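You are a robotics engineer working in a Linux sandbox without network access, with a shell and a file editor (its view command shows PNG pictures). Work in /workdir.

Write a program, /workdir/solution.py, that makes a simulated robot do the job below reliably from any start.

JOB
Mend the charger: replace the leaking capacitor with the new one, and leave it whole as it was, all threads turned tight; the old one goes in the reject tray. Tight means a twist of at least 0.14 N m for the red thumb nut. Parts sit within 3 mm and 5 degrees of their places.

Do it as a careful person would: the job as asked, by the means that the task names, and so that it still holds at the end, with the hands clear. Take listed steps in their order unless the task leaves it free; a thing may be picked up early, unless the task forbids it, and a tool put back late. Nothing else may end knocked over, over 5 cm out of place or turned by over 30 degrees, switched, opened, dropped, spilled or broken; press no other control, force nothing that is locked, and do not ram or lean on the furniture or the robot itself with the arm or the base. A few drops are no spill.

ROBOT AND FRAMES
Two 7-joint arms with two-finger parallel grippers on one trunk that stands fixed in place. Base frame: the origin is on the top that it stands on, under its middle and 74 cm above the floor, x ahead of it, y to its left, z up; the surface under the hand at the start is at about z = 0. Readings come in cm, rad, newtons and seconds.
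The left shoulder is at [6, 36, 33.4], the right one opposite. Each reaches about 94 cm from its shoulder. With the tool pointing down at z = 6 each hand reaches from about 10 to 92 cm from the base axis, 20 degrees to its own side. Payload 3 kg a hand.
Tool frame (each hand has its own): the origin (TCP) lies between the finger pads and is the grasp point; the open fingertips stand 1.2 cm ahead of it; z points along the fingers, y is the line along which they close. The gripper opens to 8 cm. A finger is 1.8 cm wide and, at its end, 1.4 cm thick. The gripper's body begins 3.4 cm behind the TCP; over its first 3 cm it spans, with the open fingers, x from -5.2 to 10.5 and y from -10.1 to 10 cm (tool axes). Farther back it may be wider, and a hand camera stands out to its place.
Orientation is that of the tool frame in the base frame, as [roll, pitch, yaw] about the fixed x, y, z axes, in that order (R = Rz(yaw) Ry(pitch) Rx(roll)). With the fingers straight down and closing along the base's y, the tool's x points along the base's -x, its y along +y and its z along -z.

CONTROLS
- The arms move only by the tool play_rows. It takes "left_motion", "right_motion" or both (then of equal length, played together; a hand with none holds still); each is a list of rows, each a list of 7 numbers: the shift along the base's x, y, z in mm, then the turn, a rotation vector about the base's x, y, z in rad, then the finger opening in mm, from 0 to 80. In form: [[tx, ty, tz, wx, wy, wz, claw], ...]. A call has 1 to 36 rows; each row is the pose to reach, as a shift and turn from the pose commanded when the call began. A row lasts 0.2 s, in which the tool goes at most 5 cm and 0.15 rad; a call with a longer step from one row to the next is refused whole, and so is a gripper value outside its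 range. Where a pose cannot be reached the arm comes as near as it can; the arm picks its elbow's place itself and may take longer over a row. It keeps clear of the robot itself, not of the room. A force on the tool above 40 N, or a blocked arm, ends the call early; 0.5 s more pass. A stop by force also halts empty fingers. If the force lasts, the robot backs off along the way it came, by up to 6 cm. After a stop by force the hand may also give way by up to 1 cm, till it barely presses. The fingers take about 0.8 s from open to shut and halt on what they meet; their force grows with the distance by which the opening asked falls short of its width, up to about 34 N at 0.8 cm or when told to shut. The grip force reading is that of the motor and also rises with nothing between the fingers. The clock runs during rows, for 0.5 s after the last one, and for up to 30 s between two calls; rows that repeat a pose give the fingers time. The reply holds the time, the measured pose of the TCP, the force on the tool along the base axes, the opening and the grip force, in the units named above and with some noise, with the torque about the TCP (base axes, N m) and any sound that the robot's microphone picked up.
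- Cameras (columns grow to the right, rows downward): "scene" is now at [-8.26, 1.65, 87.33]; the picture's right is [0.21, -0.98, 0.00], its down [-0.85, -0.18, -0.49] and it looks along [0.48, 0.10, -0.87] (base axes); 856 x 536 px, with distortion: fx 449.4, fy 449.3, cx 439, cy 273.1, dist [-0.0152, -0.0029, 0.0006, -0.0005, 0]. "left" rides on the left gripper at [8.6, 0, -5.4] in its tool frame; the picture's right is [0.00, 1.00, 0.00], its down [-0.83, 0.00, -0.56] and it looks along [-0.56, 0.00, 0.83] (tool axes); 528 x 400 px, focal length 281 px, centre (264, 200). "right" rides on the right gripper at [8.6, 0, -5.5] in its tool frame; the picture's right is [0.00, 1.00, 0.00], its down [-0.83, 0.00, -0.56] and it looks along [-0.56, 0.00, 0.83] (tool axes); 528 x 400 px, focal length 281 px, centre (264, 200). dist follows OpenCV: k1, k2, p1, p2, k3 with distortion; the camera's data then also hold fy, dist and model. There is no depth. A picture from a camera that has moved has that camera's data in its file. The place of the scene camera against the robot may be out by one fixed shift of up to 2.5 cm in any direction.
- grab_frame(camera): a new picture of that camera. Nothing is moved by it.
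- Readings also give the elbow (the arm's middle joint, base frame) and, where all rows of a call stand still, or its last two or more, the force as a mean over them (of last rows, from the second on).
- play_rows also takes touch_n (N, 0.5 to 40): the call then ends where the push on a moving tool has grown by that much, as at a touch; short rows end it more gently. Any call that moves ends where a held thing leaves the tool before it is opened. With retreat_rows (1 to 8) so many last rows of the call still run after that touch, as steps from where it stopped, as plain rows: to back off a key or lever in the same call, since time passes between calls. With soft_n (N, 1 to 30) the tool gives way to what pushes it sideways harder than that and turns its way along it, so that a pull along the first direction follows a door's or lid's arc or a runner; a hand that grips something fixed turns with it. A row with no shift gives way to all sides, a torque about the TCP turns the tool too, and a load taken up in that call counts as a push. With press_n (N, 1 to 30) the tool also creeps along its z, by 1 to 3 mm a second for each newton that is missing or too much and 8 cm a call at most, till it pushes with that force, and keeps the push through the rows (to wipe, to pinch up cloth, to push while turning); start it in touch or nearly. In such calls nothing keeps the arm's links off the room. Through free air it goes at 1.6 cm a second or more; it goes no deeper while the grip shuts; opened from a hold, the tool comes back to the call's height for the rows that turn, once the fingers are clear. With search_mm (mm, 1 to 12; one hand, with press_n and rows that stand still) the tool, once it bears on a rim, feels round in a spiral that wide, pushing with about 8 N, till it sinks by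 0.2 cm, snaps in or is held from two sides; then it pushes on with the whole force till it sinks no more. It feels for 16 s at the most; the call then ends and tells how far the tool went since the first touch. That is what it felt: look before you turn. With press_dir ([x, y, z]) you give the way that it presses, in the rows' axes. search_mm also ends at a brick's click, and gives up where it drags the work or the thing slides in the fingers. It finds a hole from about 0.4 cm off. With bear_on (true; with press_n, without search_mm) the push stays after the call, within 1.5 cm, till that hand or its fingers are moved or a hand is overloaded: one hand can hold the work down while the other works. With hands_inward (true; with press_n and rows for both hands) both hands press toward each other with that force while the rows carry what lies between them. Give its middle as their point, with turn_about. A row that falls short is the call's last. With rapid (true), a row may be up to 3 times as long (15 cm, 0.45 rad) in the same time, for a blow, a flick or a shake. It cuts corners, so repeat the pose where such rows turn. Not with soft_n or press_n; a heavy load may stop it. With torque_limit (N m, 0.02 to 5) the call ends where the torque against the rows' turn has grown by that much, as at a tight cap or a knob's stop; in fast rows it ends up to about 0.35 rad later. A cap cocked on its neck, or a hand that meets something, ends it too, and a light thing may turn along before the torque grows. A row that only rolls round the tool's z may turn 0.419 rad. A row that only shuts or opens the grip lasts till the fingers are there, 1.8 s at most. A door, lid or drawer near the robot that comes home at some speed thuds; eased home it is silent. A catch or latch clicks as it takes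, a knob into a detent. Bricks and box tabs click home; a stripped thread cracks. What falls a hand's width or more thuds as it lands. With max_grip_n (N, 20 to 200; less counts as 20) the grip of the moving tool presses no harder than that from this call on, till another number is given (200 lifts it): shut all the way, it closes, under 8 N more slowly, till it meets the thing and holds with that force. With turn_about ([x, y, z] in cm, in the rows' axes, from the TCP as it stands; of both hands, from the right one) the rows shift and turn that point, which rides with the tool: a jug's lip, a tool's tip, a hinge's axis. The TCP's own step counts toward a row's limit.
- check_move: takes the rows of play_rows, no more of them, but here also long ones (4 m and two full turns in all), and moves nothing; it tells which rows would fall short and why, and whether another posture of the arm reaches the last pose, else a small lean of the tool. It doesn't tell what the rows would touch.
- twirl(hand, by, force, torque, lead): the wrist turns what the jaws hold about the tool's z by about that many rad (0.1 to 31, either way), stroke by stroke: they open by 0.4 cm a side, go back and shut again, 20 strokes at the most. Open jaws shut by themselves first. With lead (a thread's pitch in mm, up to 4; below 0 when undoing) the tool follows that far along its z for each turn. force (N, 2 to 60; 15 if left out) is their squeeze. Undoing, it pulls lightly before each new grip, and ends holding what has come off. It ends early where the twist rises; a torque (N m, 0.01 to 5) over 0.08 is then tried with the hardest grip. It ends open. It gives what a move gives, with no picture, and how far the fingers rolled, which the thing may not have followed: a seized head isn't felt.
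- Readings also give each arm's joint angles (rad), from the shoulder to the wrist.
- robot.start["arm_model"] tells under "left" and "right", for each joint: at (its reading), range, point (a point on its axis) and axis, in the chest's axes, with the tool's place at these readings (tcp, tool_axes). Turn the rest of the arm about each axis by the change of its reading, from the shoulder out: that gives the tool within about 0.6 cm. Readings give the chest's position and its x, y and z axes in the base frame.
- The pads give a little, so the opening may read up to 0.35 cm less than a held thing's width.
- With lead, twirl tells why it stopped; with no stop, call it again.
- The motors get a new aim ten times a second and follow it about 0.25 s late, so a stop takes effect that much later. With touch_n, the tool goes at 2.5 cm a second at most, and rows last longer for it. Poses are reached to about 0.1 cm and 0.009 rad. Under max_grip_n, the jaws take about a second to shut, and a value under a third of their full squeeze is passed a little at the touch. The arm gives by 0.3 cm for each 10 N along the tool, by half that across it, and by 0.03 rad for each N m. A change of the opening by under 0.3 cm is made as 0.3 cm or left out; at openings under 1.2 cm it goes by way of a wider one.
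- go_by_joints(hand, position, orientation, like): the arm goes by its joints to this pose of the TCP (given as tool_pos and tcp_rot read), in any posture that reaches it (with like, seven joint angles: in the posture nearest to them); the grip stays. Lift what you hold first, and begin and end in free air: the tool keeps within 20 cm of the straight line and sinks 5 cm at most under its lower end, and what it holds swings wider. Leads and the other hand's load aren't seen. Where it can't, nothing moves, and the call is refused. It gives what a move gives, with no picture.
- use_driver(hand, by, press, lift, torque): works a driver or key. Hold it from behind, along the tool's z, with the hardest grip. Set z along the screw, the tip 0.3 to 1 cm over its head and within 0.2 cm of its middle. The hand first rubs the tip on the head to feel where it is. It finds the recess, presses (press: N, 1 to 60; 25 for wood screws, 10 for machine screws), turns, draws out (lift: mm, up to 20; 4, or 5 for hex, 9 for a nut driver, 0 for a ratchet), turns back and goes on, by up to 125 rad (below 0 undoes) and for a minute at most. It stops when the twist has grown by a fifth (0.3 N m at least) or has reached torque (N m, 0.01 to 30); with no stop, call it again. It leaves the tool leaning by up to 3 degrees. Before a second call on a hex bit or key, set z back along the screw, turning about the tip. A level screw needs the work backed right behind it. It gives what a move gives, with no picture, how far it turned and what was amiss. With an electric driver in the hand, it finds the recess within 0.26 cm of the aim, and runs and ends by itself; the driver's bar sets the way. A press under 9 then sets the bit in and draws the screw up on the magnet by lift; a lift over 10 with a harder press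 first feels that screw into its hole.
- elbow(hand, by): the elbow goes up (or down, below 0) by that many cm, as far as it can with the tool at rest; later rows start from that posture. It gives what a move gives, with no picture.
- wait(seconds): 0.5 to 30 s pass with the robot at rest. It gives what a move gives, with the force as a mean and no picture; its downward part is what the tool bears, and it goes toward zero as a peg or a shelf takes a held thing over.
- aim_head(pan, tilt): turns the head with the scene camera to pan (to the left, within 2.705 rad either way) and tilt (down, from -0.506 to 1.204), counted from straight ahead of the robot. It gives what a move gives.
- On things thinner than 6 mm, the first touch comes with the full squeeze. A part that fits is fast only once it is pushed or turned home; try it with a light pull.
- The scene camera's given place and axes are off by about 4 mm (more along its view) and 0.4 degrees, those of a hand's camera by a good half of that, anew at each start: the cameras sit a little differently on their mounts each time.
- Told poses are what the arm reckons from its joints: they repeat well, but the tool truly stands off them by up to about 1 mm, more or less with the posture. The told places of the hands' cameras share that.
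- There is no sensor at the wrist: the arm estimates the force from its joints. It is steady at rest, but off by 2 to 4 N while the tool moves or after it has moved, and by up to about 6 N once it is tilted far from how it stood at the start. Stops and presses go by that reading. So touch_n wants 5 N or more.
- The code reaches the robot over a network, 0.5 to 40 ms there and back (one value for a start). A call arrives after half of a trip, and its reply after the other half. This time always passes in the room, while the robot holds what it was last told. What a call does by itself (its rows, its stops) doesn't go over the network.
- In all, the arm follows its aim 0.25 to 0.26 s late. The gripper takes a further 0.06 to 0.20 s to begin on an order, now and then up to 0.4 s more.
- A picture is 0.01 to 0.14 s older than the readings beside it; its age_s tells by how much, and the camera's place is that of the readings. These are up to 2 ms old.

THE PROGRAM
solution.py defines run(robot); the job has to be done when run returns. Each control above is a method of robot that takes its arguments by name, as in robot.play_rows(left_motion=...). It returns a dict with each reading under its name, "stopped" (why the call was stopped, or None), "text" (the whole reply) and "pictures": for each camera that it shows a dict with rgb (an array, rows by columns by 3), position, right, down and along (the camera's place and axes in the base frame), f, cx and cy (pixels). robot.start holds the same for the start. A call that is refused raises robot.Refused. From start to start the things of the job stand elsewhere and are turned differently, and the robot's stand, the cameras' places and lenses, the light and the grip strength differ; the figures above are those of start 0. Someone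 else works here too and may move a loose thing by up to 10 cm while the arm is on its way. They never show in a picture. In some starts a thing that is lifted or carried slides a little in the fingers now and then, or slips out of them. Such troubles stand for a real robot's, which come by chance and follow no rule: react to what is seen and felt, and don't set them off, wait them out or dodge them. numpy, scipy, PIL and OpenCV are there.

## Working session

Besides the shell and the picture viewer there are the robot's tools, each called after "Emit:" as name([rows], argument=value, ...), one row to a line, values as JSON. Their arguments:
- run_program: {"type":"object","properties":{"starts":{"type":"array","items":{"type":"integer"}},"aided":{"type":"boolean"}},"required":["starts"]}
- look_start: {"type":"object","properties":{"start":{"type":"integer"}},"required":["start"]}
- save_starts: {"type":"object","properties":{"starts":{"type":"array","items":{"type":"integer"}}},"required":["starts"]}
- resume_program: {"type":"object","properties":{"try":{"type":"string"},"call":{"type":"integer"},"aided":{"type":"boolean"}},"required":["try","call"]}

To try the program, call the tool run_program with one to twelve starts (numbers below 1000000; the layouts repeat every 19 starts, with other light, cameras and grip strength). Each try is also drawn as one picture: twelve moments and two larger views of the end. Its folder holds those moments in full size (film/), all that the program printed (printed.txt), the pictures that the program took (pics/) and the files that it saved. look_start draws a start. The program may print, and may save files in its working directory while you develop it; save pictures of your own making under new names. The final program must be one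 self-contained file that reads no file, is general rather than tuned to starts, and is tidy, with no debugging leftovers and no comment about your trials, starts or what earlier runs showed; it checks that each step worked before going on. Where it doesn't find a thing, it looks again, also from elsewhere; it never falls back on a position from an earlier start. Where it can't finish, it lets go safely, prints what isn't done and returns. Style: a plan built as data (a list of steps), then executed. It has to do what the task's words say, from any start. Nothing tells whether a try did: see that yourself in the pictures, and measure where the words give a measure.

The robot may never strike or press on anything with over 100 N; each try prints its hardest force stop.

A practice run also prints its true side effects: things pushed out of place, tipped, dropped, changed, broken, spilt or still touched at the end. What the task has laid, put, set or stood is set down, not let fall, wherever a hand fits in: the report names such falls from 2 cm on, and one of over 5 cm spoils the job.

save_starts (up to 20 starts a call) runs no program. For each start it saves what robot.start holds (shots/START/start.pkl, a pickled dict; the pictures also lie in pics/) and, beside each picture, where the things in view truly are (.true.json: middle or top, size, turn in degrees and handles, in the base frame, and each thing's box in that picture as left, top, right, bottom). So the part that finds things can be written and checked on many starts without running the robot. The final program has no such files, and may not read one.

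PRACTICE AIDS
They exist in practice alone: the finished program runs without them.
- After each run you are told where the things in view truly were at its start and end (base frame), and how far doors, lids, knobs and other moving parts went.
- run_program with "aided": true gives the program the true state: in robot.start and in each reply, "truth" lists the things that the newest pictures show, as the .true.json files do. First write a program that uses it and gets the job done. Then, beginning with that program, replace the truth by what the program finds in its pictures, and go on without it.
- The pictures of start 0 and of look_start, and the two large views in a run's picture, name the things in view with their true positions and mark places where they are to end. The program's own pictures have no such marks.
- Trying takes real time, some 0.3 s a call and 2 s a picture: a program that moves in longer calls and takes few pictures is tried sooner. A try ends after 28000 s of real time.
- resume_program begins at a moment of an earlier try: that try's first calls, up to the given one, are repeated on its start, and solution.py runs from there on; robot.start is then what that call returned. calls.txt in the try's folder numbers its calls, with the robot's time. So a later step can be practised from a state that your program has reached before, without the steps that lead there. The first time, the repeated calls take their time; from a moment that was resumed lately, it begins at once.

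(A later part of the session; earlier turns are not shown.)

```bash
cd /workdir && cat src/f_work.py
```

```text
# ---------------------------------------------------------------- the work

def camera_at(x, y, z, yaw, tilt=0.0):
    """The tool pose that brings the camera to a place, looking ahead along the yaw."""
    return level(x, y, z, yaw) @ turn(y=tilt) @ FLIP @ shift(-8.6, 0, 5.45)


def raised(pose, by):
    return shift(z=by) @ pose


AHEAD = deg(90)     # the right hand's handiest yaw
LOOKOUTS = [camera_at(x, y, z, deg(yaw), deg(tilt)) for x, y, z, yaw, tilt in (
    (26, -6, 40, 90, 25), (30, 17, 35, 90, 5), (38, 12, 35, 180, 10),
    (36, -10, 35, 180, 10), (34, 26, 33, 150, 10), (16, 12, 36, 30, 15), (40, 0, 38, 90, 20))]
CALIBRATION = ((225, 8, 23.5), (180, 7, 26), (135, 9, 23.5), (45, 7, 26), (5, 8, 23.5), (90, 11, 23.5))
HAND_OVER = level(38, 0, 28, -AHEAD) @ turn(y=deg(-45)) @ FLIP
IN_HAND = (0.5, 0.2, 0.5, 0.01, 0.15, 0.01)
TOUCH = 7.0         # N
LEAD = 1.0          # mm a turn
TIGHT = 0.2         # N m


def grasps(kind, pose):
    """Tool poses that grip a part on the bench, the one that allows fitting it first."""
    if is_lying(pose):
        yaw = math.atan2(pose[1, 2], pose[0, 2])
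        height = max(pose[2, 3] + 0.2, np.vstack(solids_of(kind, pose))[:, 2].min() + 1.45)
        spots = [level(*carry(pose, [0, 0, z])[:2], height, yaw) for z in (min(0.7, kind.grip - 2.3), kind.grip / 2)]
        poses = [spots[0]] + [spots[1] @ turn(z=deg(angle)) for angle in (0, 180, 15, -15, 165, -165)]
    else:
        angles = (0, 180) if kind.period else (0, 30, -30, 60, -60, 90, -90, 120, -120, 150, -150, 180)
        poses = [pose @ level(0, 0, kind.grip, deg(angle)) for angle in angles]
    return [pose @ FLIP for pose in poses]


def has_room(arm, tool, kind, relief):
    return arm.covers(tool) and is_above(relief, carry(tool, hand_points(kind.opening)))


def finger_room(kind, pose):
    """The strip of mat where the fingers go round a part."""
    return carry(grasps(kind, pose)[0], box(0.7, kind.opening / 2 + 1.5, (0, 0))) * [1, 1, 0]


class Mender:
    """The steps of the job."""

    def __init__(self, robot):
        station = Station(robot)
        self.left = Arm(station, "left", 28.0, level(32, 60, 24, deg(45)) @ FLIP, [0, -0.6, -0.8, 2.75, -0.5, 0.9, 0.4])
        self.right = Arm(station, "right", TRAVEL, level(44, -22, 30, deg(60)) @ FLIP, [0.35, -0.4, 0, 2.6, 0, 1, -0.7])
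        self.bench = Bench()

    # ------------------------------------------------------------ looking

    def make_way_for(self, arm):
        """Send the other arm to its rest."""
        other = self.left if arm is self.right else self.right
        if apart(other.pose, other.rest)[0] > 3:
            other.retire()

    def look_from(self, arm, pose):
        self.make_way_for(arm)
        if arm is self.right and arm.is_contorted():
            arm.retire()
        arm.fly(pose)
        view = arm.look()
        if arm.load:
            view.ignoring(arm.load)
        self.bench.note(view)
        return view

    def close_views(self, spot, size):
        """Arms and tool poses for views of a spot from nearly above, from several sides."""
        aside = 7.0 if self.right.load and self.right.load.kind in (GUARD, BOARD) else 0.0
        for arm, angle in itertools.product((self.right, self.left), (0, 60, -60, 30, -30, 90, -90, 120)):
            yaw = deg(angle) + (AHEAD if arm is self.right else 0.0)
            pose = level(*spot[:2], 0, yaw) @ camera_at(-3.0 - size, aside, TRAVEL + 5.5, 0)
            if arm.covers(pose):
                yield arm, pose

    def views_of(self, thing):
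        """Close views of a thing, taken one by one as they are asked for."""
        size = np.linalg.norm(np.vstack(thing.solids)[:, :2] - thing.middle[:2], axis=1).max()
        for arm, pose in self.close_views(thing.middle, size):
            self.make_way_for(arm)
            if arm.can_reach(pose):
                yield self.look_from(arm, pose)

    def search(self, thing):
        """Look for a thing, first where it was lost and then over the whole bench."""
        fallen = thing.seat is not None
        nearby = [] if thing.lost_over is None else list(self.close_views(thing.lost_over, 5.0))[:3]
        for arm, pose in nearby + [(self.right, lookout) for lookout in LOOKOUTS]:
            self.make_way_for(arm)
            if arm.can_reach(pose):
                thing.offset = self.bench.recognise(thing, self.look_from(arm, pose), fallen)
                if thing.offset is not None and (not fallen or self.triangulate(thing)):
                    return
        raise Trouble(f"the {thing.name} is nowhere to be seen")

    def triangulate(self, part):
        """Measure the height and the tilt of a part from two sides; tell whether it is truly there."""
        views = list(itertools.islice(self.views_of(part), 2))
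        if len({view.arm for view in views}) > 1:
            views.pop()
        found = views and fit(part.kind.patches, part.pose, views, ANYWHERE, footing(part.pose), reaches=(20, 10, 5, 3, 2))
        part.offset = found.pose if found and found.support > 0.5 else None
        return part.offset is not None

    def find(self, thing):
        """Measure from close by where a thing lies, searching for it if it has gone."""
        for _ in range(3):
            if thing.offset is None:
                self.search(thing)
            expected = thing.middle
            sightings = (self.bench.recognise(thing, view) for view in itertools.islice(self.views_of(thing), 2))
            thing.offset = next((pose for pose in sightings if pose is not None), None)
            if thing.offset is not None and np.linalg.norm(thing.middle - expected) < 2.0:
                return
        raise Trouble(f"the {thing.name} was not seen clearly")

    def gauge(self, part, slack=IN_HAND, watcher=None):
        """Measure how a part sits in the fingers."""
        arm = part.carrier
        found = fit(part.kind.patches, part.pose, [(watcher or arm).look()], slack, arm.pose, reaches=(14, 8, 4, 2))
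        if found.support < 0.45:
            raise Trouble(f"the {part.name} was not seen in the fingers")
        part.rides_on(arm, found.pose)

    # ------------------------------------------------------------ picking and placing

    def close_on(self, arm, part, grasp):
        """Bring the open fingers round a part along their own axis, and shut them on it."""
        if arm.move(grasp @ shift(z=-0.3), stride=0.6, touch=TOUCH + 2):
            raise Trouble(f"the fingers met something on their way to the {part.name}")
        arm.settle(grasp)
        if not -0.3 < arm.grip(part.kind.width - 0.9) - part.kind.width < 0.8:
            arm.grip(part.kind.opening)
            raise Trouble(f"the fingers missed the {part.name}")

    def take(self, arm, part):
        part.rides_on(arm, part.pose)
        arm.load = part

    def release(self, part, carrier):
        """Let go of a part, which then rides on the carrier, and draw the hand back."""
        arm = part.carrier
        part.rides_on(carrier, part.pose)
        arm.load = None
        arm.grip(part.kind.opening)
        arm.move(arm.pose @ shift(z=-3.0), stride=1.5)

    def usable(self, arm, tool, kind, relief):
        """Whether the arm can bring its hand to this pose with nothing in the way."""
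        if not has_room(arm, tool, kind, relief):
            return False
        self.make_way_for(arm)
        return arm.can_reach(tool)

    def taker(self, pose):
        """The hand that fetches a part: what lies on its side has to be passed over."""
        return self.left if is_lying(pose) else self.right

    def pick_up(self, arm, part, grasp):
        """Lift a part off the bench, after a last look that it is still there."""
        arm.grip(part.kind.opening)
        arm.fly(raised(grasp, 4.0))
        expected, part.offset = part.pose, self.bench.recognise(part, arm.look())
        if part.offset is None or np.greater(apart(part.pose, expected), (1.0, 0.2)).any():
            raise Trouble(f"the {part.name} is not where it was")
        self.close_on(arm, part, part.pose @ inverse(expected) @ grasp)
        found = fit(part.kind.patches, part.pose, [arm.look()], ON_BENCH, footing(part.pose), reaches=(20, 10, 5, 2))
        if found.support > 0.45:
            part.offset = found.pose
        self.take(arm, part)
        self.lift(part)

    def lift(self, part):
        """Raise a held part straight up, feeling its way as long as it may be on the studs."""
        arm, charger = part.carrier, self.bench.charger
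        rise = STUD_TOP + 0.5 - part.pose[2, 3]
        if part.kind is OLD_CAPACITOR:
            arm.move(raised(arm.pose, 1.5), stride=0.4)
        elif 0 < rise < 6 and np.linalg.norm((part.middle - place_of(charger.pose))[:2]) < 8:
            if arm.move(raised(arm.pose, rise), stride=0.4, touch=2 * TOUCH):
                self.release(part, charger)
                raise Trouble(f"the {part.name} is stuck")
        arm.move(at_height(arm.pose, TRAVEL))

    def lower(self, part, target):
        """Bring a held part down on what lies under the target pose."""
        arm = part.carrier
        goal = target @ inverse(part.offset)
        arm.fly(raised(goal, 4.0))
        if arm.move(raised(goal, 0.7), stride=0.6, touch=TOUCH + 2):
            raise Trouble(f"something lies where the {part.name} was to go")
        if not arm.move(raised(goal, -0.8), stride=0.15, touch=TOUCH):
            raise Trouble(f"the {part.name} met nothing to stand on")

    def free_places(self, part, rest, margin=0):
        """Poses on the bare mat from which a part can be fetched, the handiest first."""
        kind, charger, relief = part.kind, self.bench.charger, self.bench.relief(without=part)
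        for other in self.bench.parts.values():
            for pose in (other.parking, other.offset if other.carrier is None else None):
                if other is not part and pose is not None:
                    handled_meanwhile = other.seat[2, 3] <= part.seat[2, 3]
                    strips = [finger_room(other.kind, pose)] if handled_meanwhile else []
                    relief = piled_up(relief, solids_of(other.kind, pose) + strips)
        relief = cv2.dilate(relief, np.ones((2 * margin + 1,) * 2, np.uint8))
        x, y = np.abs(np.vstack(solids_of(kind, rest))[:, :2]).max(axis=0) + 0.7
        area = np.array([(a, b, 0) for a in np.linspace(-x, x, int(3 * x)) for b in np.linspace(-y, y, int(3 * y))])
        near = carry(charger.pose, [12, 6, 0] if x > 5 else [-24, 0, 0]) if part.parking is None else part.parking[:3, 3]
        free = (relief == 0) & (GRID[..., 0] > 11) & (GRID[..., 0] < charger.pose[0, 3] + 11)
        spots = itertools.product(GRID[::2, ::2][free[::2, ::2]], np.radians((0, 30, -30, 60, -60, 90, -90)))
        for spot, angle in sorted(spots, key=lambda pair: math.dist(pair[0], near[:2]) + 6 * abs(pair[1])):
            place = level(*spot, 0, angle if is_lying(rest) else AHEAD + angle)
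            if is_above(relief, carry(place, area)) and has_room(self.taker(rest), grasps(kind, place @ rest)[0], kind, relief):
                yield place @ rest

    def set_down(self, part, rest=UPRIGHT):
        """Put a held part on a free place of the mat."""
        arm, relief = part.carrier, self.bench.relief()
        if not part.kind.period and not is_lying(rest):
            part.offset = part.offset @ turn(z=-yaw_of(FLIP @ part.offset))
        places, guard = self.free_places(part, rest), self.bench.parts["guard"]
        if part.kind is BOARD and guard.carrier is None:
            places = itertools.chain(places, [raised(guard.pose, 1.6)])
        for place in places:
            tool = place @ inverse(part.offset)
            if (not is_lying(rest) or has_room(arm, tool, part.kind, relief)) and arm.can_reach(tool):
                arm.fly(at_height(tool, TRAVEL))
                self.gauge(part)
                self.lower(part, place)
                self.release(part, None)
                part.offset = shift(*(place_of(part.pose) - place_of(place))[:2]) @ place
                return
        raise Trouble(f"there is no room for the {part.name}")

    def fetch(self, part):
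        """Get a part from wherever it lies into the right hand, held as it is needed for fitting."""
        if part.carrier is self.bench.charger:
            self.detach(part)
        if part.carrier is not None and is_lying(FLIP @ part.offset):
            self.set_down(part, part.kind.rests[-1])
        for _ in range(3):
            if part.carrier is self.right:
                return
            self.find(part)
            taker, relief = self.taker(part.pose), self.bench.relief(without=part)
            options = grasps(part.kind, part.pose)
            proper = options[:1] if part.kind.period or is_lying(part.pose) else options
            grasp = next((grasp for grasp in proper if self.usable(taker, grasp, part.kind, relief)), None)
            if grasp is None:
                self.bring_within_reach(part, options, relief)
            else:
                self.pick_up(taker, part, grasp)
            if part.carrier is self.left:
                self.pass_over(part)
        if part.carrier is not self.right:
            raise Trouble(f"the {part.name} cannot be taken the right way")

    def bring_within_reach(self, part, options, relief):
        """Move a part, with whichever hand and grasp serve, to where it can be gripped properly."""
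        rest = part.kind.rests[-1 if is_lying(part.pose) else 0]
        for grasp, arm in itertools.product(options[1:], (self.right, self.left)):
            if self.usable(arm, grasp, part.kind, relief):
                self.pick_up(arm, part, grasp)
                self.set_down(part, rest)
                return
        raise Trouble(f"neither hand can get at the {part.name}")

    def pass_over(self, part):
        """Give a part that the left hand holds crosswise to the right hand, top first."""
        left, right = self.left, self.right
        left.fly(HAND_OVER)
        self.gauge(part, (0.5, 0.2, 0.5, 0.3, 0.1, 0.02))
        along = -part.pose[:3, 2]
        across = unit(np.cross(along, left.pose[:3, 2]))
        grasp = part.pose @ shift(z=part.kind.grip)
        grasp[:3, :3] = np.array([np.cross(across, along), across, along]).T
        grasp = grasp @ turn(z=deg(25))
        right.grip(part.kind.opening)
        right.move(grasp @ shift(z=-10), grasp @ shift(z=-3))
        self.close_on(right, part, grasp)
        self.take(right, part)
        left.load = None
        left.grip(part.kind.opening)
        left.move(left.pose @ shift(1.0, 0, -1.5), stride=1.0)
        self.gauge(part, (0.3, 0.3, 0.3, 0.02, 0.02, 0.2), watcher=left)
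        left.move(left.pose @ shift(4.0, 0, -4.0), stride=1.5)
        self.make_way_for(right)

    def recover(self):
        """Bring the hands into free air after a trouble, and note a part that has left the fingers."""
        for arm in (self.right, self.left):
            if arm.has_lost_load():
                part, arm.load = arm.load, None
                part.lost_over, part.carrier, part.offset = part.middle, None, None
            if arm.load is None and arm.opening < arm.gap - 0.3:
                arm.grip(min(arm.gap + 1.2, 8.0))
            arm.move(arm.pose @ shift(z=-3.0), stride=1.0)
            arm.move(at_height(arm.pose, max(TRAVEL, arm.pose[2, 3])), stride=1.5)

    # ------------------------------------------------------------ steps

    def survey(self):
        """Find the charger, the tray and the new capacitor, and see where the mat is bare."""
        views = [self.look_from(self.right, lookout) for lookout in LOOKOUTS[:4]]
        for thing in (self.bench.charger, self.bench.tray, self.bench.parts["new capacitor"]):
            for view in views:
                if thing.offset is None:
                    thing.offset = self.bench.recognise(thing, view)
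            if thing.offset is None:
                self.search(thing)

    def calibrate(self):
        """Learn how the right camera sits on its mount, by viewing the charger from all round."""
        charger = self.bench.charger
        if charger.offset is None:
            self.search(charger)
        x, y, _ = place_of(charger.pose)
        poses = [level(x, y, 0, deg(yaw)) @ camera_at(-back, 0, z, 0) for yaw, back, z in CALIBRATION]
        views = [self.look_from(self.right, pose) for pose in poses if self.right.covers(pose)]
        patches = shape_of(charger, self.bench.riders(charger))
        found = fit(patches, charger.pose, views, ON_BENCH, mount_slack=(0.3,) * 3 + (0.005,) * 3,
                    reaches=(20, 10, 5, 3, 2))
        if found.support < 0.7:
            charger.offset = None
            raise Trouble("the views of the charger do not agree")
        charger.offset, self.right.mount = found.pose, found.mount

    def share_out_the_mat(self):
        """Keep a place free for each part that will have to be put down, the large ones first."""
        for name in ("guard", "new capacitor", "first nut", "second nut", "first sleeve", "second sleeve", "board"):
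            part = self.bench.parts[name]
            places = (place for margin in (1, 0) for place in self.free_places(part, part.kind.rests[0], margin))
            part.parking = next((place for place in itertools.islice(places, 30)
                                 if is_lying(place) or self.right.can_reach(grasps(part.kind, place)[0])), None)

    def unscrew(self, part, grasp):
        """Turn a nut till it comes off its thread."""
        arm = self.right
        for _ in range(6):
            if "come off" in arm.twirl(-31, lead=-LEAD):
                return
            arm.settle(at_height(grasp, arm.pose[2, 3]))
        raise Trouble(f"the {part.name} does not come off")

    def detach(self, part):
        """Take a part off the charger."""
        arm = self.right
        self.find(self.bench.charger)
        grasp = part.pose @ level(0, 0, part.kind.grip, deg(-35) if part.kind is OLD_CAPACITOR else 0.0) @ FLIP
        arm.grip(part.kind.opening)
        arm.fly(raised(grasp, 2.5))
        self.close_on(arm, part, grasp)
        hold = inverse(arm.pose) @ part.pose
        if part.kind is NUT:
            self.unscrew(part, grasp)
        part.carrier, part.offset, arm.load = arm, hold, part
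        self.lift(part)

    def take_off(self, name):
        """Take a part off the charger and stand it on the mat."""
        part = self.bench.parts[name]
        self.fetch(part)
        self.set_down(part)

    def discard(self, name):
        """Pull the old capacitor and lay it in the tray."""
        part, tray = self.bench.parts[name], self.bench.tray
        self.fetch(part)
        self.find(tray)
        relief = self.bench.relief(without=tray)
        part.offset = part.offset @ turn(z=-yaw_of(FLIP @ part.offset))
        yaws = sorted(np.arange(4) * math.pi / 2 + yaw_of(tray.pose), key=lambda yaw: abs(wrap(yaw - AHEAD)))
        for yaw, side in itertools.product(yaws, (1, -1)):
            target = level(*place_of(tray.pose)[:2], 1.15, yaw) @ shift(-1.5 * side) @ turn(y=deg(20) * side)
            if self.usable(self.right, target @ inverse(part.offset), part.kind, relief):
                self.lower(part, target)
                self.release(part, tray)
                return
        raise Trouble("the hand does not fit over the tray")

    def line_up(self, part):
        """Bring a held part just over its studs or its socket, and tell the tool pose that seats it."""
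        arm, charger = self.right, self.bench.charger
        self.find(charger)
        seat = charger.pose @ part.seat
        spin = -yaw_of(FLIP @ part.offset)
        if part.kind.period:
            spin -= wrap(spin, part.kind.period)
        part.offset = part.offset @ turn(z=spin)
        over = at_height(seat, ENTRY[part.name] + 1.0)
        arm.fly(over @ inverse(part.offset))
        self.gauge(part)
        arm.settle(raised(over, -0.6) @ inverse(part.offset))
        return seat @ inverse(part.offset)

    def slide_home(self, part):
        arm = self.right
        goal = self.line_up(part)
        arm.look()
        arm.move(raised(goal, -0.5), stride=0.15, touch=TOUCH + 3)
        return arm.pose[2, 3] - goal[2, 3]

    def put_back(self, name):
        """Put a part onto the studs."""
        part = self.bench.parts[name]
        self.fetch(part)
        if self.slide_home(part) > 0.3:
            raise Trouble(f"the {name} does not go down")
        self.release(part, self.bench.charger)
        part.offset = part.seat

    def plug_in(self, name):
        """Push the new capacitor into the socket."""
        part, arm = self.bench.parts[name], self.right
        self.fetch(part)
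        self.slide_home(part)
        arm.play([arm.row(np.eye(4), np.eye(4))] * 3, press_n=20, search_mm=3)
        self.release(part, self.bench.charger)
        part.offset = part.seat

    def screw_on(self, name):
        """Put a nut on its stud and turn it tight."""
        part, arm = self.bench.parts[name], self.right
        self.fetch(part)
        self.slide_home(part)
        part.rides_on(self.bench.charger, part.pose)
        arm.load = None
        arm.grip(part.kind.opening)
        grasp = at_height(self.bench.charger.pose @ part.seat @ FLIP, part.pose[2, 3] + part.kind.grip)
        for _ in range(5):
            arm.settle(grasp)
            if "stopped" in arm.twirl(31, lead=LEAD, torque=TIGHT):
                break
            grasp = at_height(grasp, arm.pose[2, 3])
        part.offset = part.seat
        arm.grip(part.kind.opening)
        arm.move(raised(arm.pose, 3.0))

    def stand_back(self):
        """Take both hands away."""
        for arm in (self.right, self.left):
            arm.fly(arm.rest)


ENTRY = {"new capacitor": SOCKET_TOP + 0.7, "board": STUD_TOP, "first sleeve": STUD_TOP, "second sleeve": STUD_TOP,
         "guard": STUD_TOP - 1.45, "first nut": STUD_TOP, "second nut": STUD_TOP}
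```

```bash
cd /workdir && cat src/c_view.py src/d_parts.py
```

```text
# ---------------------------------------------------------------- pictures

# Hue (degrees), saturation and lightness of each material, in log colour ratios against the mat.
COLOURS = {
    "mat": ((-165, -118), (0.14, 0.40), (-1.5, 1.0)),
    "green": ((-165, -115), (0.45, 9.0), (-2.0, 1.0)),
    "red": ((-24, 20), (0.40, 9.0), (-2.0, 1.5)),
    "orange": ((-50, -10), (0.45, 9.0), (-1.8, 1.5)),
    "brown": ((-90, -35), (0.22, 9.0), (-2.5, -0.1)),
    "beige": ((-115, -30), (0.04, 0.35), (-0.9, 1.5)),
    "steel blue": ((130, 175), (0.15, 0.65), (-1.5, 1.0)),
    "blue": ((95, 142), (0.50, 9.0), (-2.0, 1.0)),
    "grey": ((-180, 180), (0.0, 0.10), (-0.9, 1.0)),
    "white": ((-180, 180), (0.0, 0.22), (0.05, 3.0)),
}
CONTRASTS = {"darker": -1, "lighter": 1}
MAT_TINT = np.array([-0.19, -0.15])


def tints(rgb):
    """Log red and log blue over green, and log brightness."""
    smooth = cv2.GaussianBlur(rgb.astype(np.float32), (0, 0), 1.0) + 4
    return np.log(np.dstack([smooth[..., 0] / smooth[..., 1], smooth[..., 2] / smooth[..., 1],
                             smooth.mean(axis=2)]))


def mat_colour(rgb):
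    """The commonest greenish colour in a picture, which serves as the white balance."""
    values = tints(rgb).reshape(-1, 3)
    values = values[(values[:, 0] + values[:, 1] < -0.18) & (values[:, 2] > 3.2)]
    centre = np.median(values, axis=0)
    for radius in (0.15, 0.08, 0.05):
        centre = np.median(values[np.linalg.norm(values[:, :2] - centre[:2], axis=1) < radius], axis=0)
    return centre


def hull_of(pixels):
    return cv2.convexHull(pixels.astype(np.float32), returnPoints=False)[:, 0]


class View:
    """A picture of a hand camera, with the pose that it was taken from."""

    def __init__(self, picture, arm):
        self.arm, self.tool, self.gap = arm, arm.pose, arm.gap
        self.rgb = picture["rgb"]
        self.smooth = cv2.GaussianBlur(self.rgb.astype(np.float32), (0, 0), 0.7)
        self.focal, self.centre = picture["f"], np.array([picture["cx"], picture["cy"]]) - 0.5
        self.told = shift(*picture["position"])
        axes = np.array([picture[name] for name in ("right", "down", "along")]).T
        self.told[:3, :3] = Rotation.from_matrix(axes).as_matrix()
        self.masks = {}
        self.hidden = self.cover([carry(self.tool, finger) for finger in fingers(self.gap)])

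    def ignoring(self, part):
        """This view without the pixels that a part covers."""
        grown = cv2.dilate(self.cover(part.solids).view(np.uint8), np.ones((15, 15), np.uint8))
        self.hidden = self.hidden | (grown > 0)
        return self

    @property
    def camera(self):
        return self.told @ nudge(self.arm.mount)

    def project(self, points, camera=None):
        """Pixels of points in the base frame; those behind the camera land far outside."""
        local = carry(inverse(self.camera if camera is None else camera), points)
        return self.centre + self.focal * local[..., :2] / np.maximum(local[..., 2:], 0.01)

    def at_level(self, pixel, z):
        """The point at height z that a pixel shows."""
        camera = self.camera
        ray = camera[:3, :3] @ np.r_[(pixel - self.centre) / self.focal, 1.0]
        return place_of(camera) + ray * (z - camera[2, 3]) / min(ray[2], -1e-3)

    def cover(self, solids):
        """The mask of the pixels that these convex solids cover."""
        mask = np.zeros(self.rgb.shape[:2], np.uint8)
        for corners in solids:
            pixels = np.clip(self.project(corners), -5000, 5000)
            cv2.fillConvexPoly(mask, (8 * pixels[hull_of(pixels)]).round().astype(np.int32), 1, shift=3)
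        return mask > 0

    def mask(self, colour):
        """The pixels of a material."""
        if not self.masks:
            tint = tints(self.rgb) - self.arm.white
            red, blue = tint[..., 0] + MAT_TINT[0], tint[..., 1] + MAT_TINT[1]
            values = np.degrees(np.arctan2(blue, red)), np.hypot(red, blue), tint[..., 2]
            for name, ranges in COLOURS.items():
                self.masks[name] = np.all([(low <= value) & (value <= high)
                                           for value, (low, high) in zip(values, ranges)], axis=0)
        return self.masks[colour]

    def read(self, mask, pixels, beyond=False):
        """A mask's values at the pixels."""
        return map_coordinates(mask.view(np.uint8), [pixels[..., 1], pixels[..., 0]], order=0,
                               cval=beyond) > 0

    def bare_mat(self):
        """The pixels that lie well within a wide stretch of mat."""
        mask = cv2.erode((self.mask("mat") & ~self.hidden).view(np.uint8), np.ones((5, 5), np.uint8))
        _, labels, stats, _ = cv2.connectedComponentsWithStats(mask)
        return (mask > 0) & (stats[labels, cv2.CC_STAT_AREA] > 2500)

    def edges(self, pixels, normals, inside, outside, reach):
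        """How far along each normal the one material gives way to the other; NaN where it does not."""
        steps = np.arange(-reach - 3, reach + 3.1, 0.5)
        line = pixels[:, None] + steps[None, :, None] * normals[:, None]
        colour = cv2.remap(self.smooth, line.astype(np.float32), None, cv2.INTER_CUBIC)
        slope = np.linalg.norm(np.gradient(colour, 0.5, axis=1), axis=2)
        if inside in CONTRASTS:
            fits = CONTRASTS[inside] * (colour[:, 3:-9, 0] - colour[:, 9:-3, 0]) > 8
        else:
            within = self.read(self.mask(inside), line)
            beyond = self.read(self.mask(outside), line) if outside else ~within
            fits = (within[:, :-12] | within[:, 2:-10]) & (beyond[:, 12:] | beyond[:, 10:-2])
        fits &= ~self.read(self.hidden, line[:, 8:-4], beyond=True)
        before, peak, after = slope[:, 5:-7], slope[:, 6:-6], slope[:, 7:-5]
        merit = peak * fits * (peak >= before) * (peak > after) / (1 + (steps[6:-6] / reach) ** 2)
        best = np.arange(len(pixels)), merit.argmax(axis=1)
        bend = np.minimum(before[best] + after[best] - 2 * peak[best], -1e-6)
        offset = steps[6:-6][best[1]] + 0.25 * (before[best] - after[best]) / bend
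        return np.where(merit[best] > 1.0, offset, np.nan)


# ---------------------------------------------------------------- fitting outlines

Patch = namedtuple("Patch", "corners colour around", defaults=(None, None))


def outline(view, patches, pose):
    """For each patch, points on its visible outline (part frame), their pixels and outward normals.

    Patches are convex and listed from the bottom up. A flat one shows only from above.
    """
    eye = carry(inverse(pose), place_of(view.camera))
    shown = [patch for patch in patches if np.ptp(patch.corners[:, 2]) > 0 or eye[2] > patch.corners[0, 2]]
    rims = []
    for patch in shown:
        pixels = np.clip(view.project(carry(pose, patch.corners)), -5000, 5000)
        order = hull_of(pixels)
        rims.append((patch.corners[np.r_[order, order[0]]], pixels[np.r_[order, order[0]]]))
    for index, (patch, (corners, rim)) in enumerate(zip(shown, rims)):
        sides = np.diff(rim, axis=0)
        run = np.r_[0, np.cumsum(np.linalg.norm(sides, axis=1))]
        along = np.interp(np.arange(1.0, run[-1], 3.0), run, np.arange(len(run)))
        side, part = along.astype(int), (along % 1)[:, None]
        points = corners[side] * (1 - part) + corners[side + 1] * part
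        pixels = view.project(carry(pose, points))
        normals = unit(sides[side] @ [[0, -1], [1, 0]])
        keep = ~view.read(view.hidden, pixels + normals, beyond=True)
        for other, (_, cover) in enumerate(rims):
            if other > index or (other < index and shown[other].colour == patch.colour):
                edge = np.diff(cover, axis=0) @ [[0, -1], [1, 0]]
                probe = pixels + 2 * normals
                keep &= (probe @ edge.T > (cover[:-1] * edge).sum(axis=1)).any(axis=1)
        if patch.colour and keep.any():
            yield patch, points[keep], pixels[keep], normals[keep]


Fit = namedtuple("Fit", "pose support mount")


def fit(patches, pose, views, slack, frame=None, mount_slack=(0,) * 6, reaches=(10, 5, 3, 2)):
    """Move a part so that its outlines meet the edges in the views.

    slack holds how far it may plausibly shift and turn along the axes of the frame (its own, if
    none is given), mount_slack the same for the camera on its mount. The support is the share of
    the outline that was found in place. A view may be paired with the pose of whatever carries
    the part in it.
    """
    frame = pose if frame is None else frame
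    views = [view if isinstance(view, tuple) else (view, np.eye(4)) for view in views]
    scale = np.r_[slack, mount_slack].astype(float)
    free = scale > 0
    mount = views[0][0].arm.mount

    def unpack(values):
        step = np.zeros(12)
        step[free] = values * scale[free]
        return frame @ nudge(step[:6]) @ inverse(frame) @ pose, mount + step[6:]

    def misses(values, matches):
        moved, sitting = unpack(values)
        return np.concatenate([
            ((view.project(carry(carrier @ moved, points), view.told @ nudge(sitting)) - edge)
             * normals).sum(axis=1) for view, carrier, points, edge, normals in matches])

    values, support = np.zeros(free.sum()), 0.0
    for reach in reaches:
        moved, views[0][0].arm.mount = unpack(values)
        matches, total = [], 0
        for view, carrier in views:
            for patch, points, pixels, normals in outline(view, patches, carrier @ moved):
                offsets = view.edges(pixels, normals, patch.colour, patch.around, reach)
                good = np.isfinite(offsets)
                total += len(points)
                matches.append((view, carrier, points[good],
                                (pixels + offsets[:, None] * normals)[good], normals[good]))
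        views[0][0].arm.mount = mount
        if sum(len(match[2]) for match in matches) < 8:
            return Fit(pose, 0.0, mount)

        def cost(values):
            miss = misses(values, matches)
            return np.r_[miss / np.sqrt(1 + (4 * miss / reach) ** 2) / 1.5, values]
        values = least_squares(cost, values, diff_step=None, max_nfev=12, xtol=1e-4).x
        support = (np.abs(misses(values, matches)) < 1.2).sum() / total
    moved, sitting = unpack(values)
    return Fit(moved, support, sitting)


# ---------------------------------------------------------------- the parts

def box(x, y, z):
    """The corners of a box with these ranges; a single number is a half width."""
    ranges = [(-span, span) if np.isscalar(span) else span for span in (x, y, z)]
    return np.unique(np.array(list(itertools.product(*ranges)), float), axis=0)


def drum(radius, *heights, x=0.0):
    """The corners of an upright cylinder, or with one height of a disc."""
    angles = np.linspace(0, 2 * math.pi, 40, endpoint=False)
    return np.array([(x + radius * math.cos(a), radius * math.sin(a), z) for z in heights for a in angles])


def fingers(gap):
    """The solids of both fingers in the tool frame."""
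    half = gap / 2
    tip = box(1.0, (half + 0.3, half + 1.7), (-1.6, 1.3))
    link = np.vstack([box(1.1, (half + 0.6, half + 2.0), (-0.5, -0.5)),
                      box(1.8, (half + 2.0, half + 6.5), (-4.5, -4.5))])
    return [solid * [1, side, 1] for solid in (tip, link) for side in (-1, 1)]


def hand_points(opening):
    """Points on the underside of the hand in the tool frame: fingers, body, motor and camera."""
    def grid(xs, ys, z):
        return [(x, y, z) for x in xs for y in ys]
    half = opening / 2
    return np.array(
        [point for side in (-1, 1) for out, z in ((0.0, 1.2), (0.7, 1.2), (1.4, 1.2), (2.6, -1.0), (3.9, -2.2))
         for point in grid((-0.9, 0, 0.9), [side * (half + out)], z)]
        + grid((-2.1, -1.0, 0, 1.0, 2.1), np.linspace(-10.2, 10.2, 19), -3.2)
        + grid((-5.3, -4.3, -3.3), (-1.7, -0.8, 0, 0.8, 1.7), -4.3)
        + grid(np.linspace(7.4, 11.4, 5), (-1.5, -0.7, 0, 0.7, 1.5), -4.7))


# A part's frame has its origin in the middle of its foot, z up and x along its length. The
# charger's lies on the bench under the socket, with x along the line of the studs.
STUD, STUD_TOP, SOCKET_TOP = 5.8, 11.3, 2.45
UPRIGHT = np.eye(4)

Kind = namedtuple("Kind", "patches mark period rests grip width opening", defaults=(None,) * 3)
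Kind.__doc__ = """The shape of a part and how it is handled.

mark: the colour by which it is spotted, and the patch that has it. period: the turn about z after
which it looks the same (0 if round). rests: the poses in which it can lie on the bench. grip: the
height of the grasp point above its foot. width, opening: the fingers' gap on it and before that.
"""


def on_its_side(radius, length):
    return shift(z=radius) @ turn(y=deg(90)) @ shift(z=-length / 2)


NUT = Kind(
    [Patch(drum(0.71, 0, 0.45), "red"), Patch(drum(1.08, 0.45, 1.36), "red"), Patch(drum(0.26, 1.37), "darker")],
    ("red", 1), 0, [UPRIGHT], grip=1.45, width=2.1, opening=3.4)
GUARD = Kind(
    [Patch(box(7.4, sides, (0, 1.6)), "steel blue") for sides in ((-2.74, -2.54), (2.54, 2.74))]
    + [Patch(box(7.4, 2.74, (1.45, 1.6)), "steel blue")],
    ("steel blue", 2), math.pi, [UPRIGHT], grip=1.65, width=5.45, opening=7.0)
SLEEVE = Kind(
    [Patch(drum(0.75, 0, 3.2), "beige"), Patch(drum(0.285, 3.21), "darker")],
    ("beige", 0), 0, [UPRIGHT, on_its_side(0.75, 3.2)], grip=2.7, width=1.43, opening=2.8)
BOARD = Kind(
    [Patch(box(7.19, 2.39, (0, 0.16)), "green")]
    + [Patch(drum(0.9, 0.17, x=x), "beige", "green") for x in (-STUD, STUD)]
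    + [Patch(box((-3.79, -2.97), 1.32, (0.16, 1.16)), "red"), Patch(box(2.04, 1.49, (0.16, 2.41)), "darker")],
    ("green", 0), 2 * math.pi, [UPRIGHT], grip=1.8, width=2.95, opening=4.4)
BLADES = [Patch(box(0.3, (y - 0.06, y + 0.06), (-0.7, 0)), "lighter") for y in (-0.6, 0.6)]
NEW_CAPACITOR = Kind(
    [Patch(drum(1.45, 0, 3.95), "blue")] + BLADES,
    ("blue", 0), math.pi, [on_its_side(1.5, 4.0)], grip=3.6, width=2.87, opening=4.6)
OLD_CAPACITOR = NEW_CAPACITOR._replace(patches=[Patch(drum(1.45, 0, 3.95), "brown")], mark=("brown", 0))
TRAY = Kind([Patch(box(5.5, 4.5, (0, 2.8)), "orange", "mat")], ("orange", 0), math.pi, [UPRIGHT])
CHARGER = Kind(
    [Patch(box(8.45, (-10.14, 3.72), (0, 1.48)), "grey", "mat"),
     Patch(box(1.5, 1.5, (SOCKET_TOP, SOCKET_TOP)), "lighter"),
     Patch(box((-7.6, -5.4), (-9.2, -5.8), (1.5, 3.2))),
     Patch(box(2.4, (-9.9, -5.1), (2.5, 6.0))),
     Patch(box(3.9, (-8.7, -6.3), (1.5, 7.17))),
     Patch(box(2.47, (-8.31, -6.64), (7.18, 7.18)), "lighter")]
    + [Patch(drum(0.45, 1.5, 6.7, x=x)) for x in (-STUD, STUD)]
    + [Patch(drum(0.25, 6.7, STUD_TOP, x=x)) for x in (-STUD, STUD)],
    ("white", 5), 2 * math.pi, [UPRIGHT])

# What the charger is made of, from the bottom up, and where each part sits on it.
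STACK = {
    "old capacitor": (OLD_CAPACITOR, shift(z=SOCKET_TOP)),
    "new capacitor": (NEW_CAPACITOR, shift(z=SOCKET_TOP)),
    "board": (BOARD, shift(z=6.7)),
    "first sleeve": (SLEEVE, shift(-STUD, 0, 6.86)),
    "second sleeve": (SLEEVE, shift(STUD, 0, 6.86)),
    "guard": (GUARD, shift(z=8.6)),
    "first nut": (NUT, shift(-STUD, 0, 10.23)),
    "second nut": (NUT, shift(STUD, 0, 10.23)),
}


def solids_of(kind, pose):
    return [carry(pose, patch.corners) for patch in kind.patches]


def middle_of(kind, pose):
    corners = np.vstack(solids_of(kind, pose))
    return (corners.min(axis=0) + corners.max(axis=0)) / 2


def is_lying(pose):
    return abs(pose[2, 2]) < 0.5


class Part:
    """A thing of the job and what is known of where it is.

    It rides on a carrier (the charger or an arm) or else lies on the bench. offset is its pose on
    the carrier or on the bench, and None while that is not known.
    """

    def __init__(self, name, kind, seat=None):
        self.name, self.kind, self.seat = name, kind, seat
        self.carrier, self.offset = None, None
        self.parking = None     # the pose on the bench that is kept free for it
        self.lost_over = None   # the place where it last left the fingers

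    @property
    def pose(self):
        return self.offset if self.carrier is None else self.carrier.pose @ self.offset

    @property
    def solids(self):
        return solids_of(self.kind, self.pose)

    @property
    def middle(self):
        return middle_of(self.kind, self.pose)

    def rides_on(self, carrier, pose):
        self.carrier = carrier
        self.offset = pose if carrier is None else inverse(carrier.pose) @ pose
```

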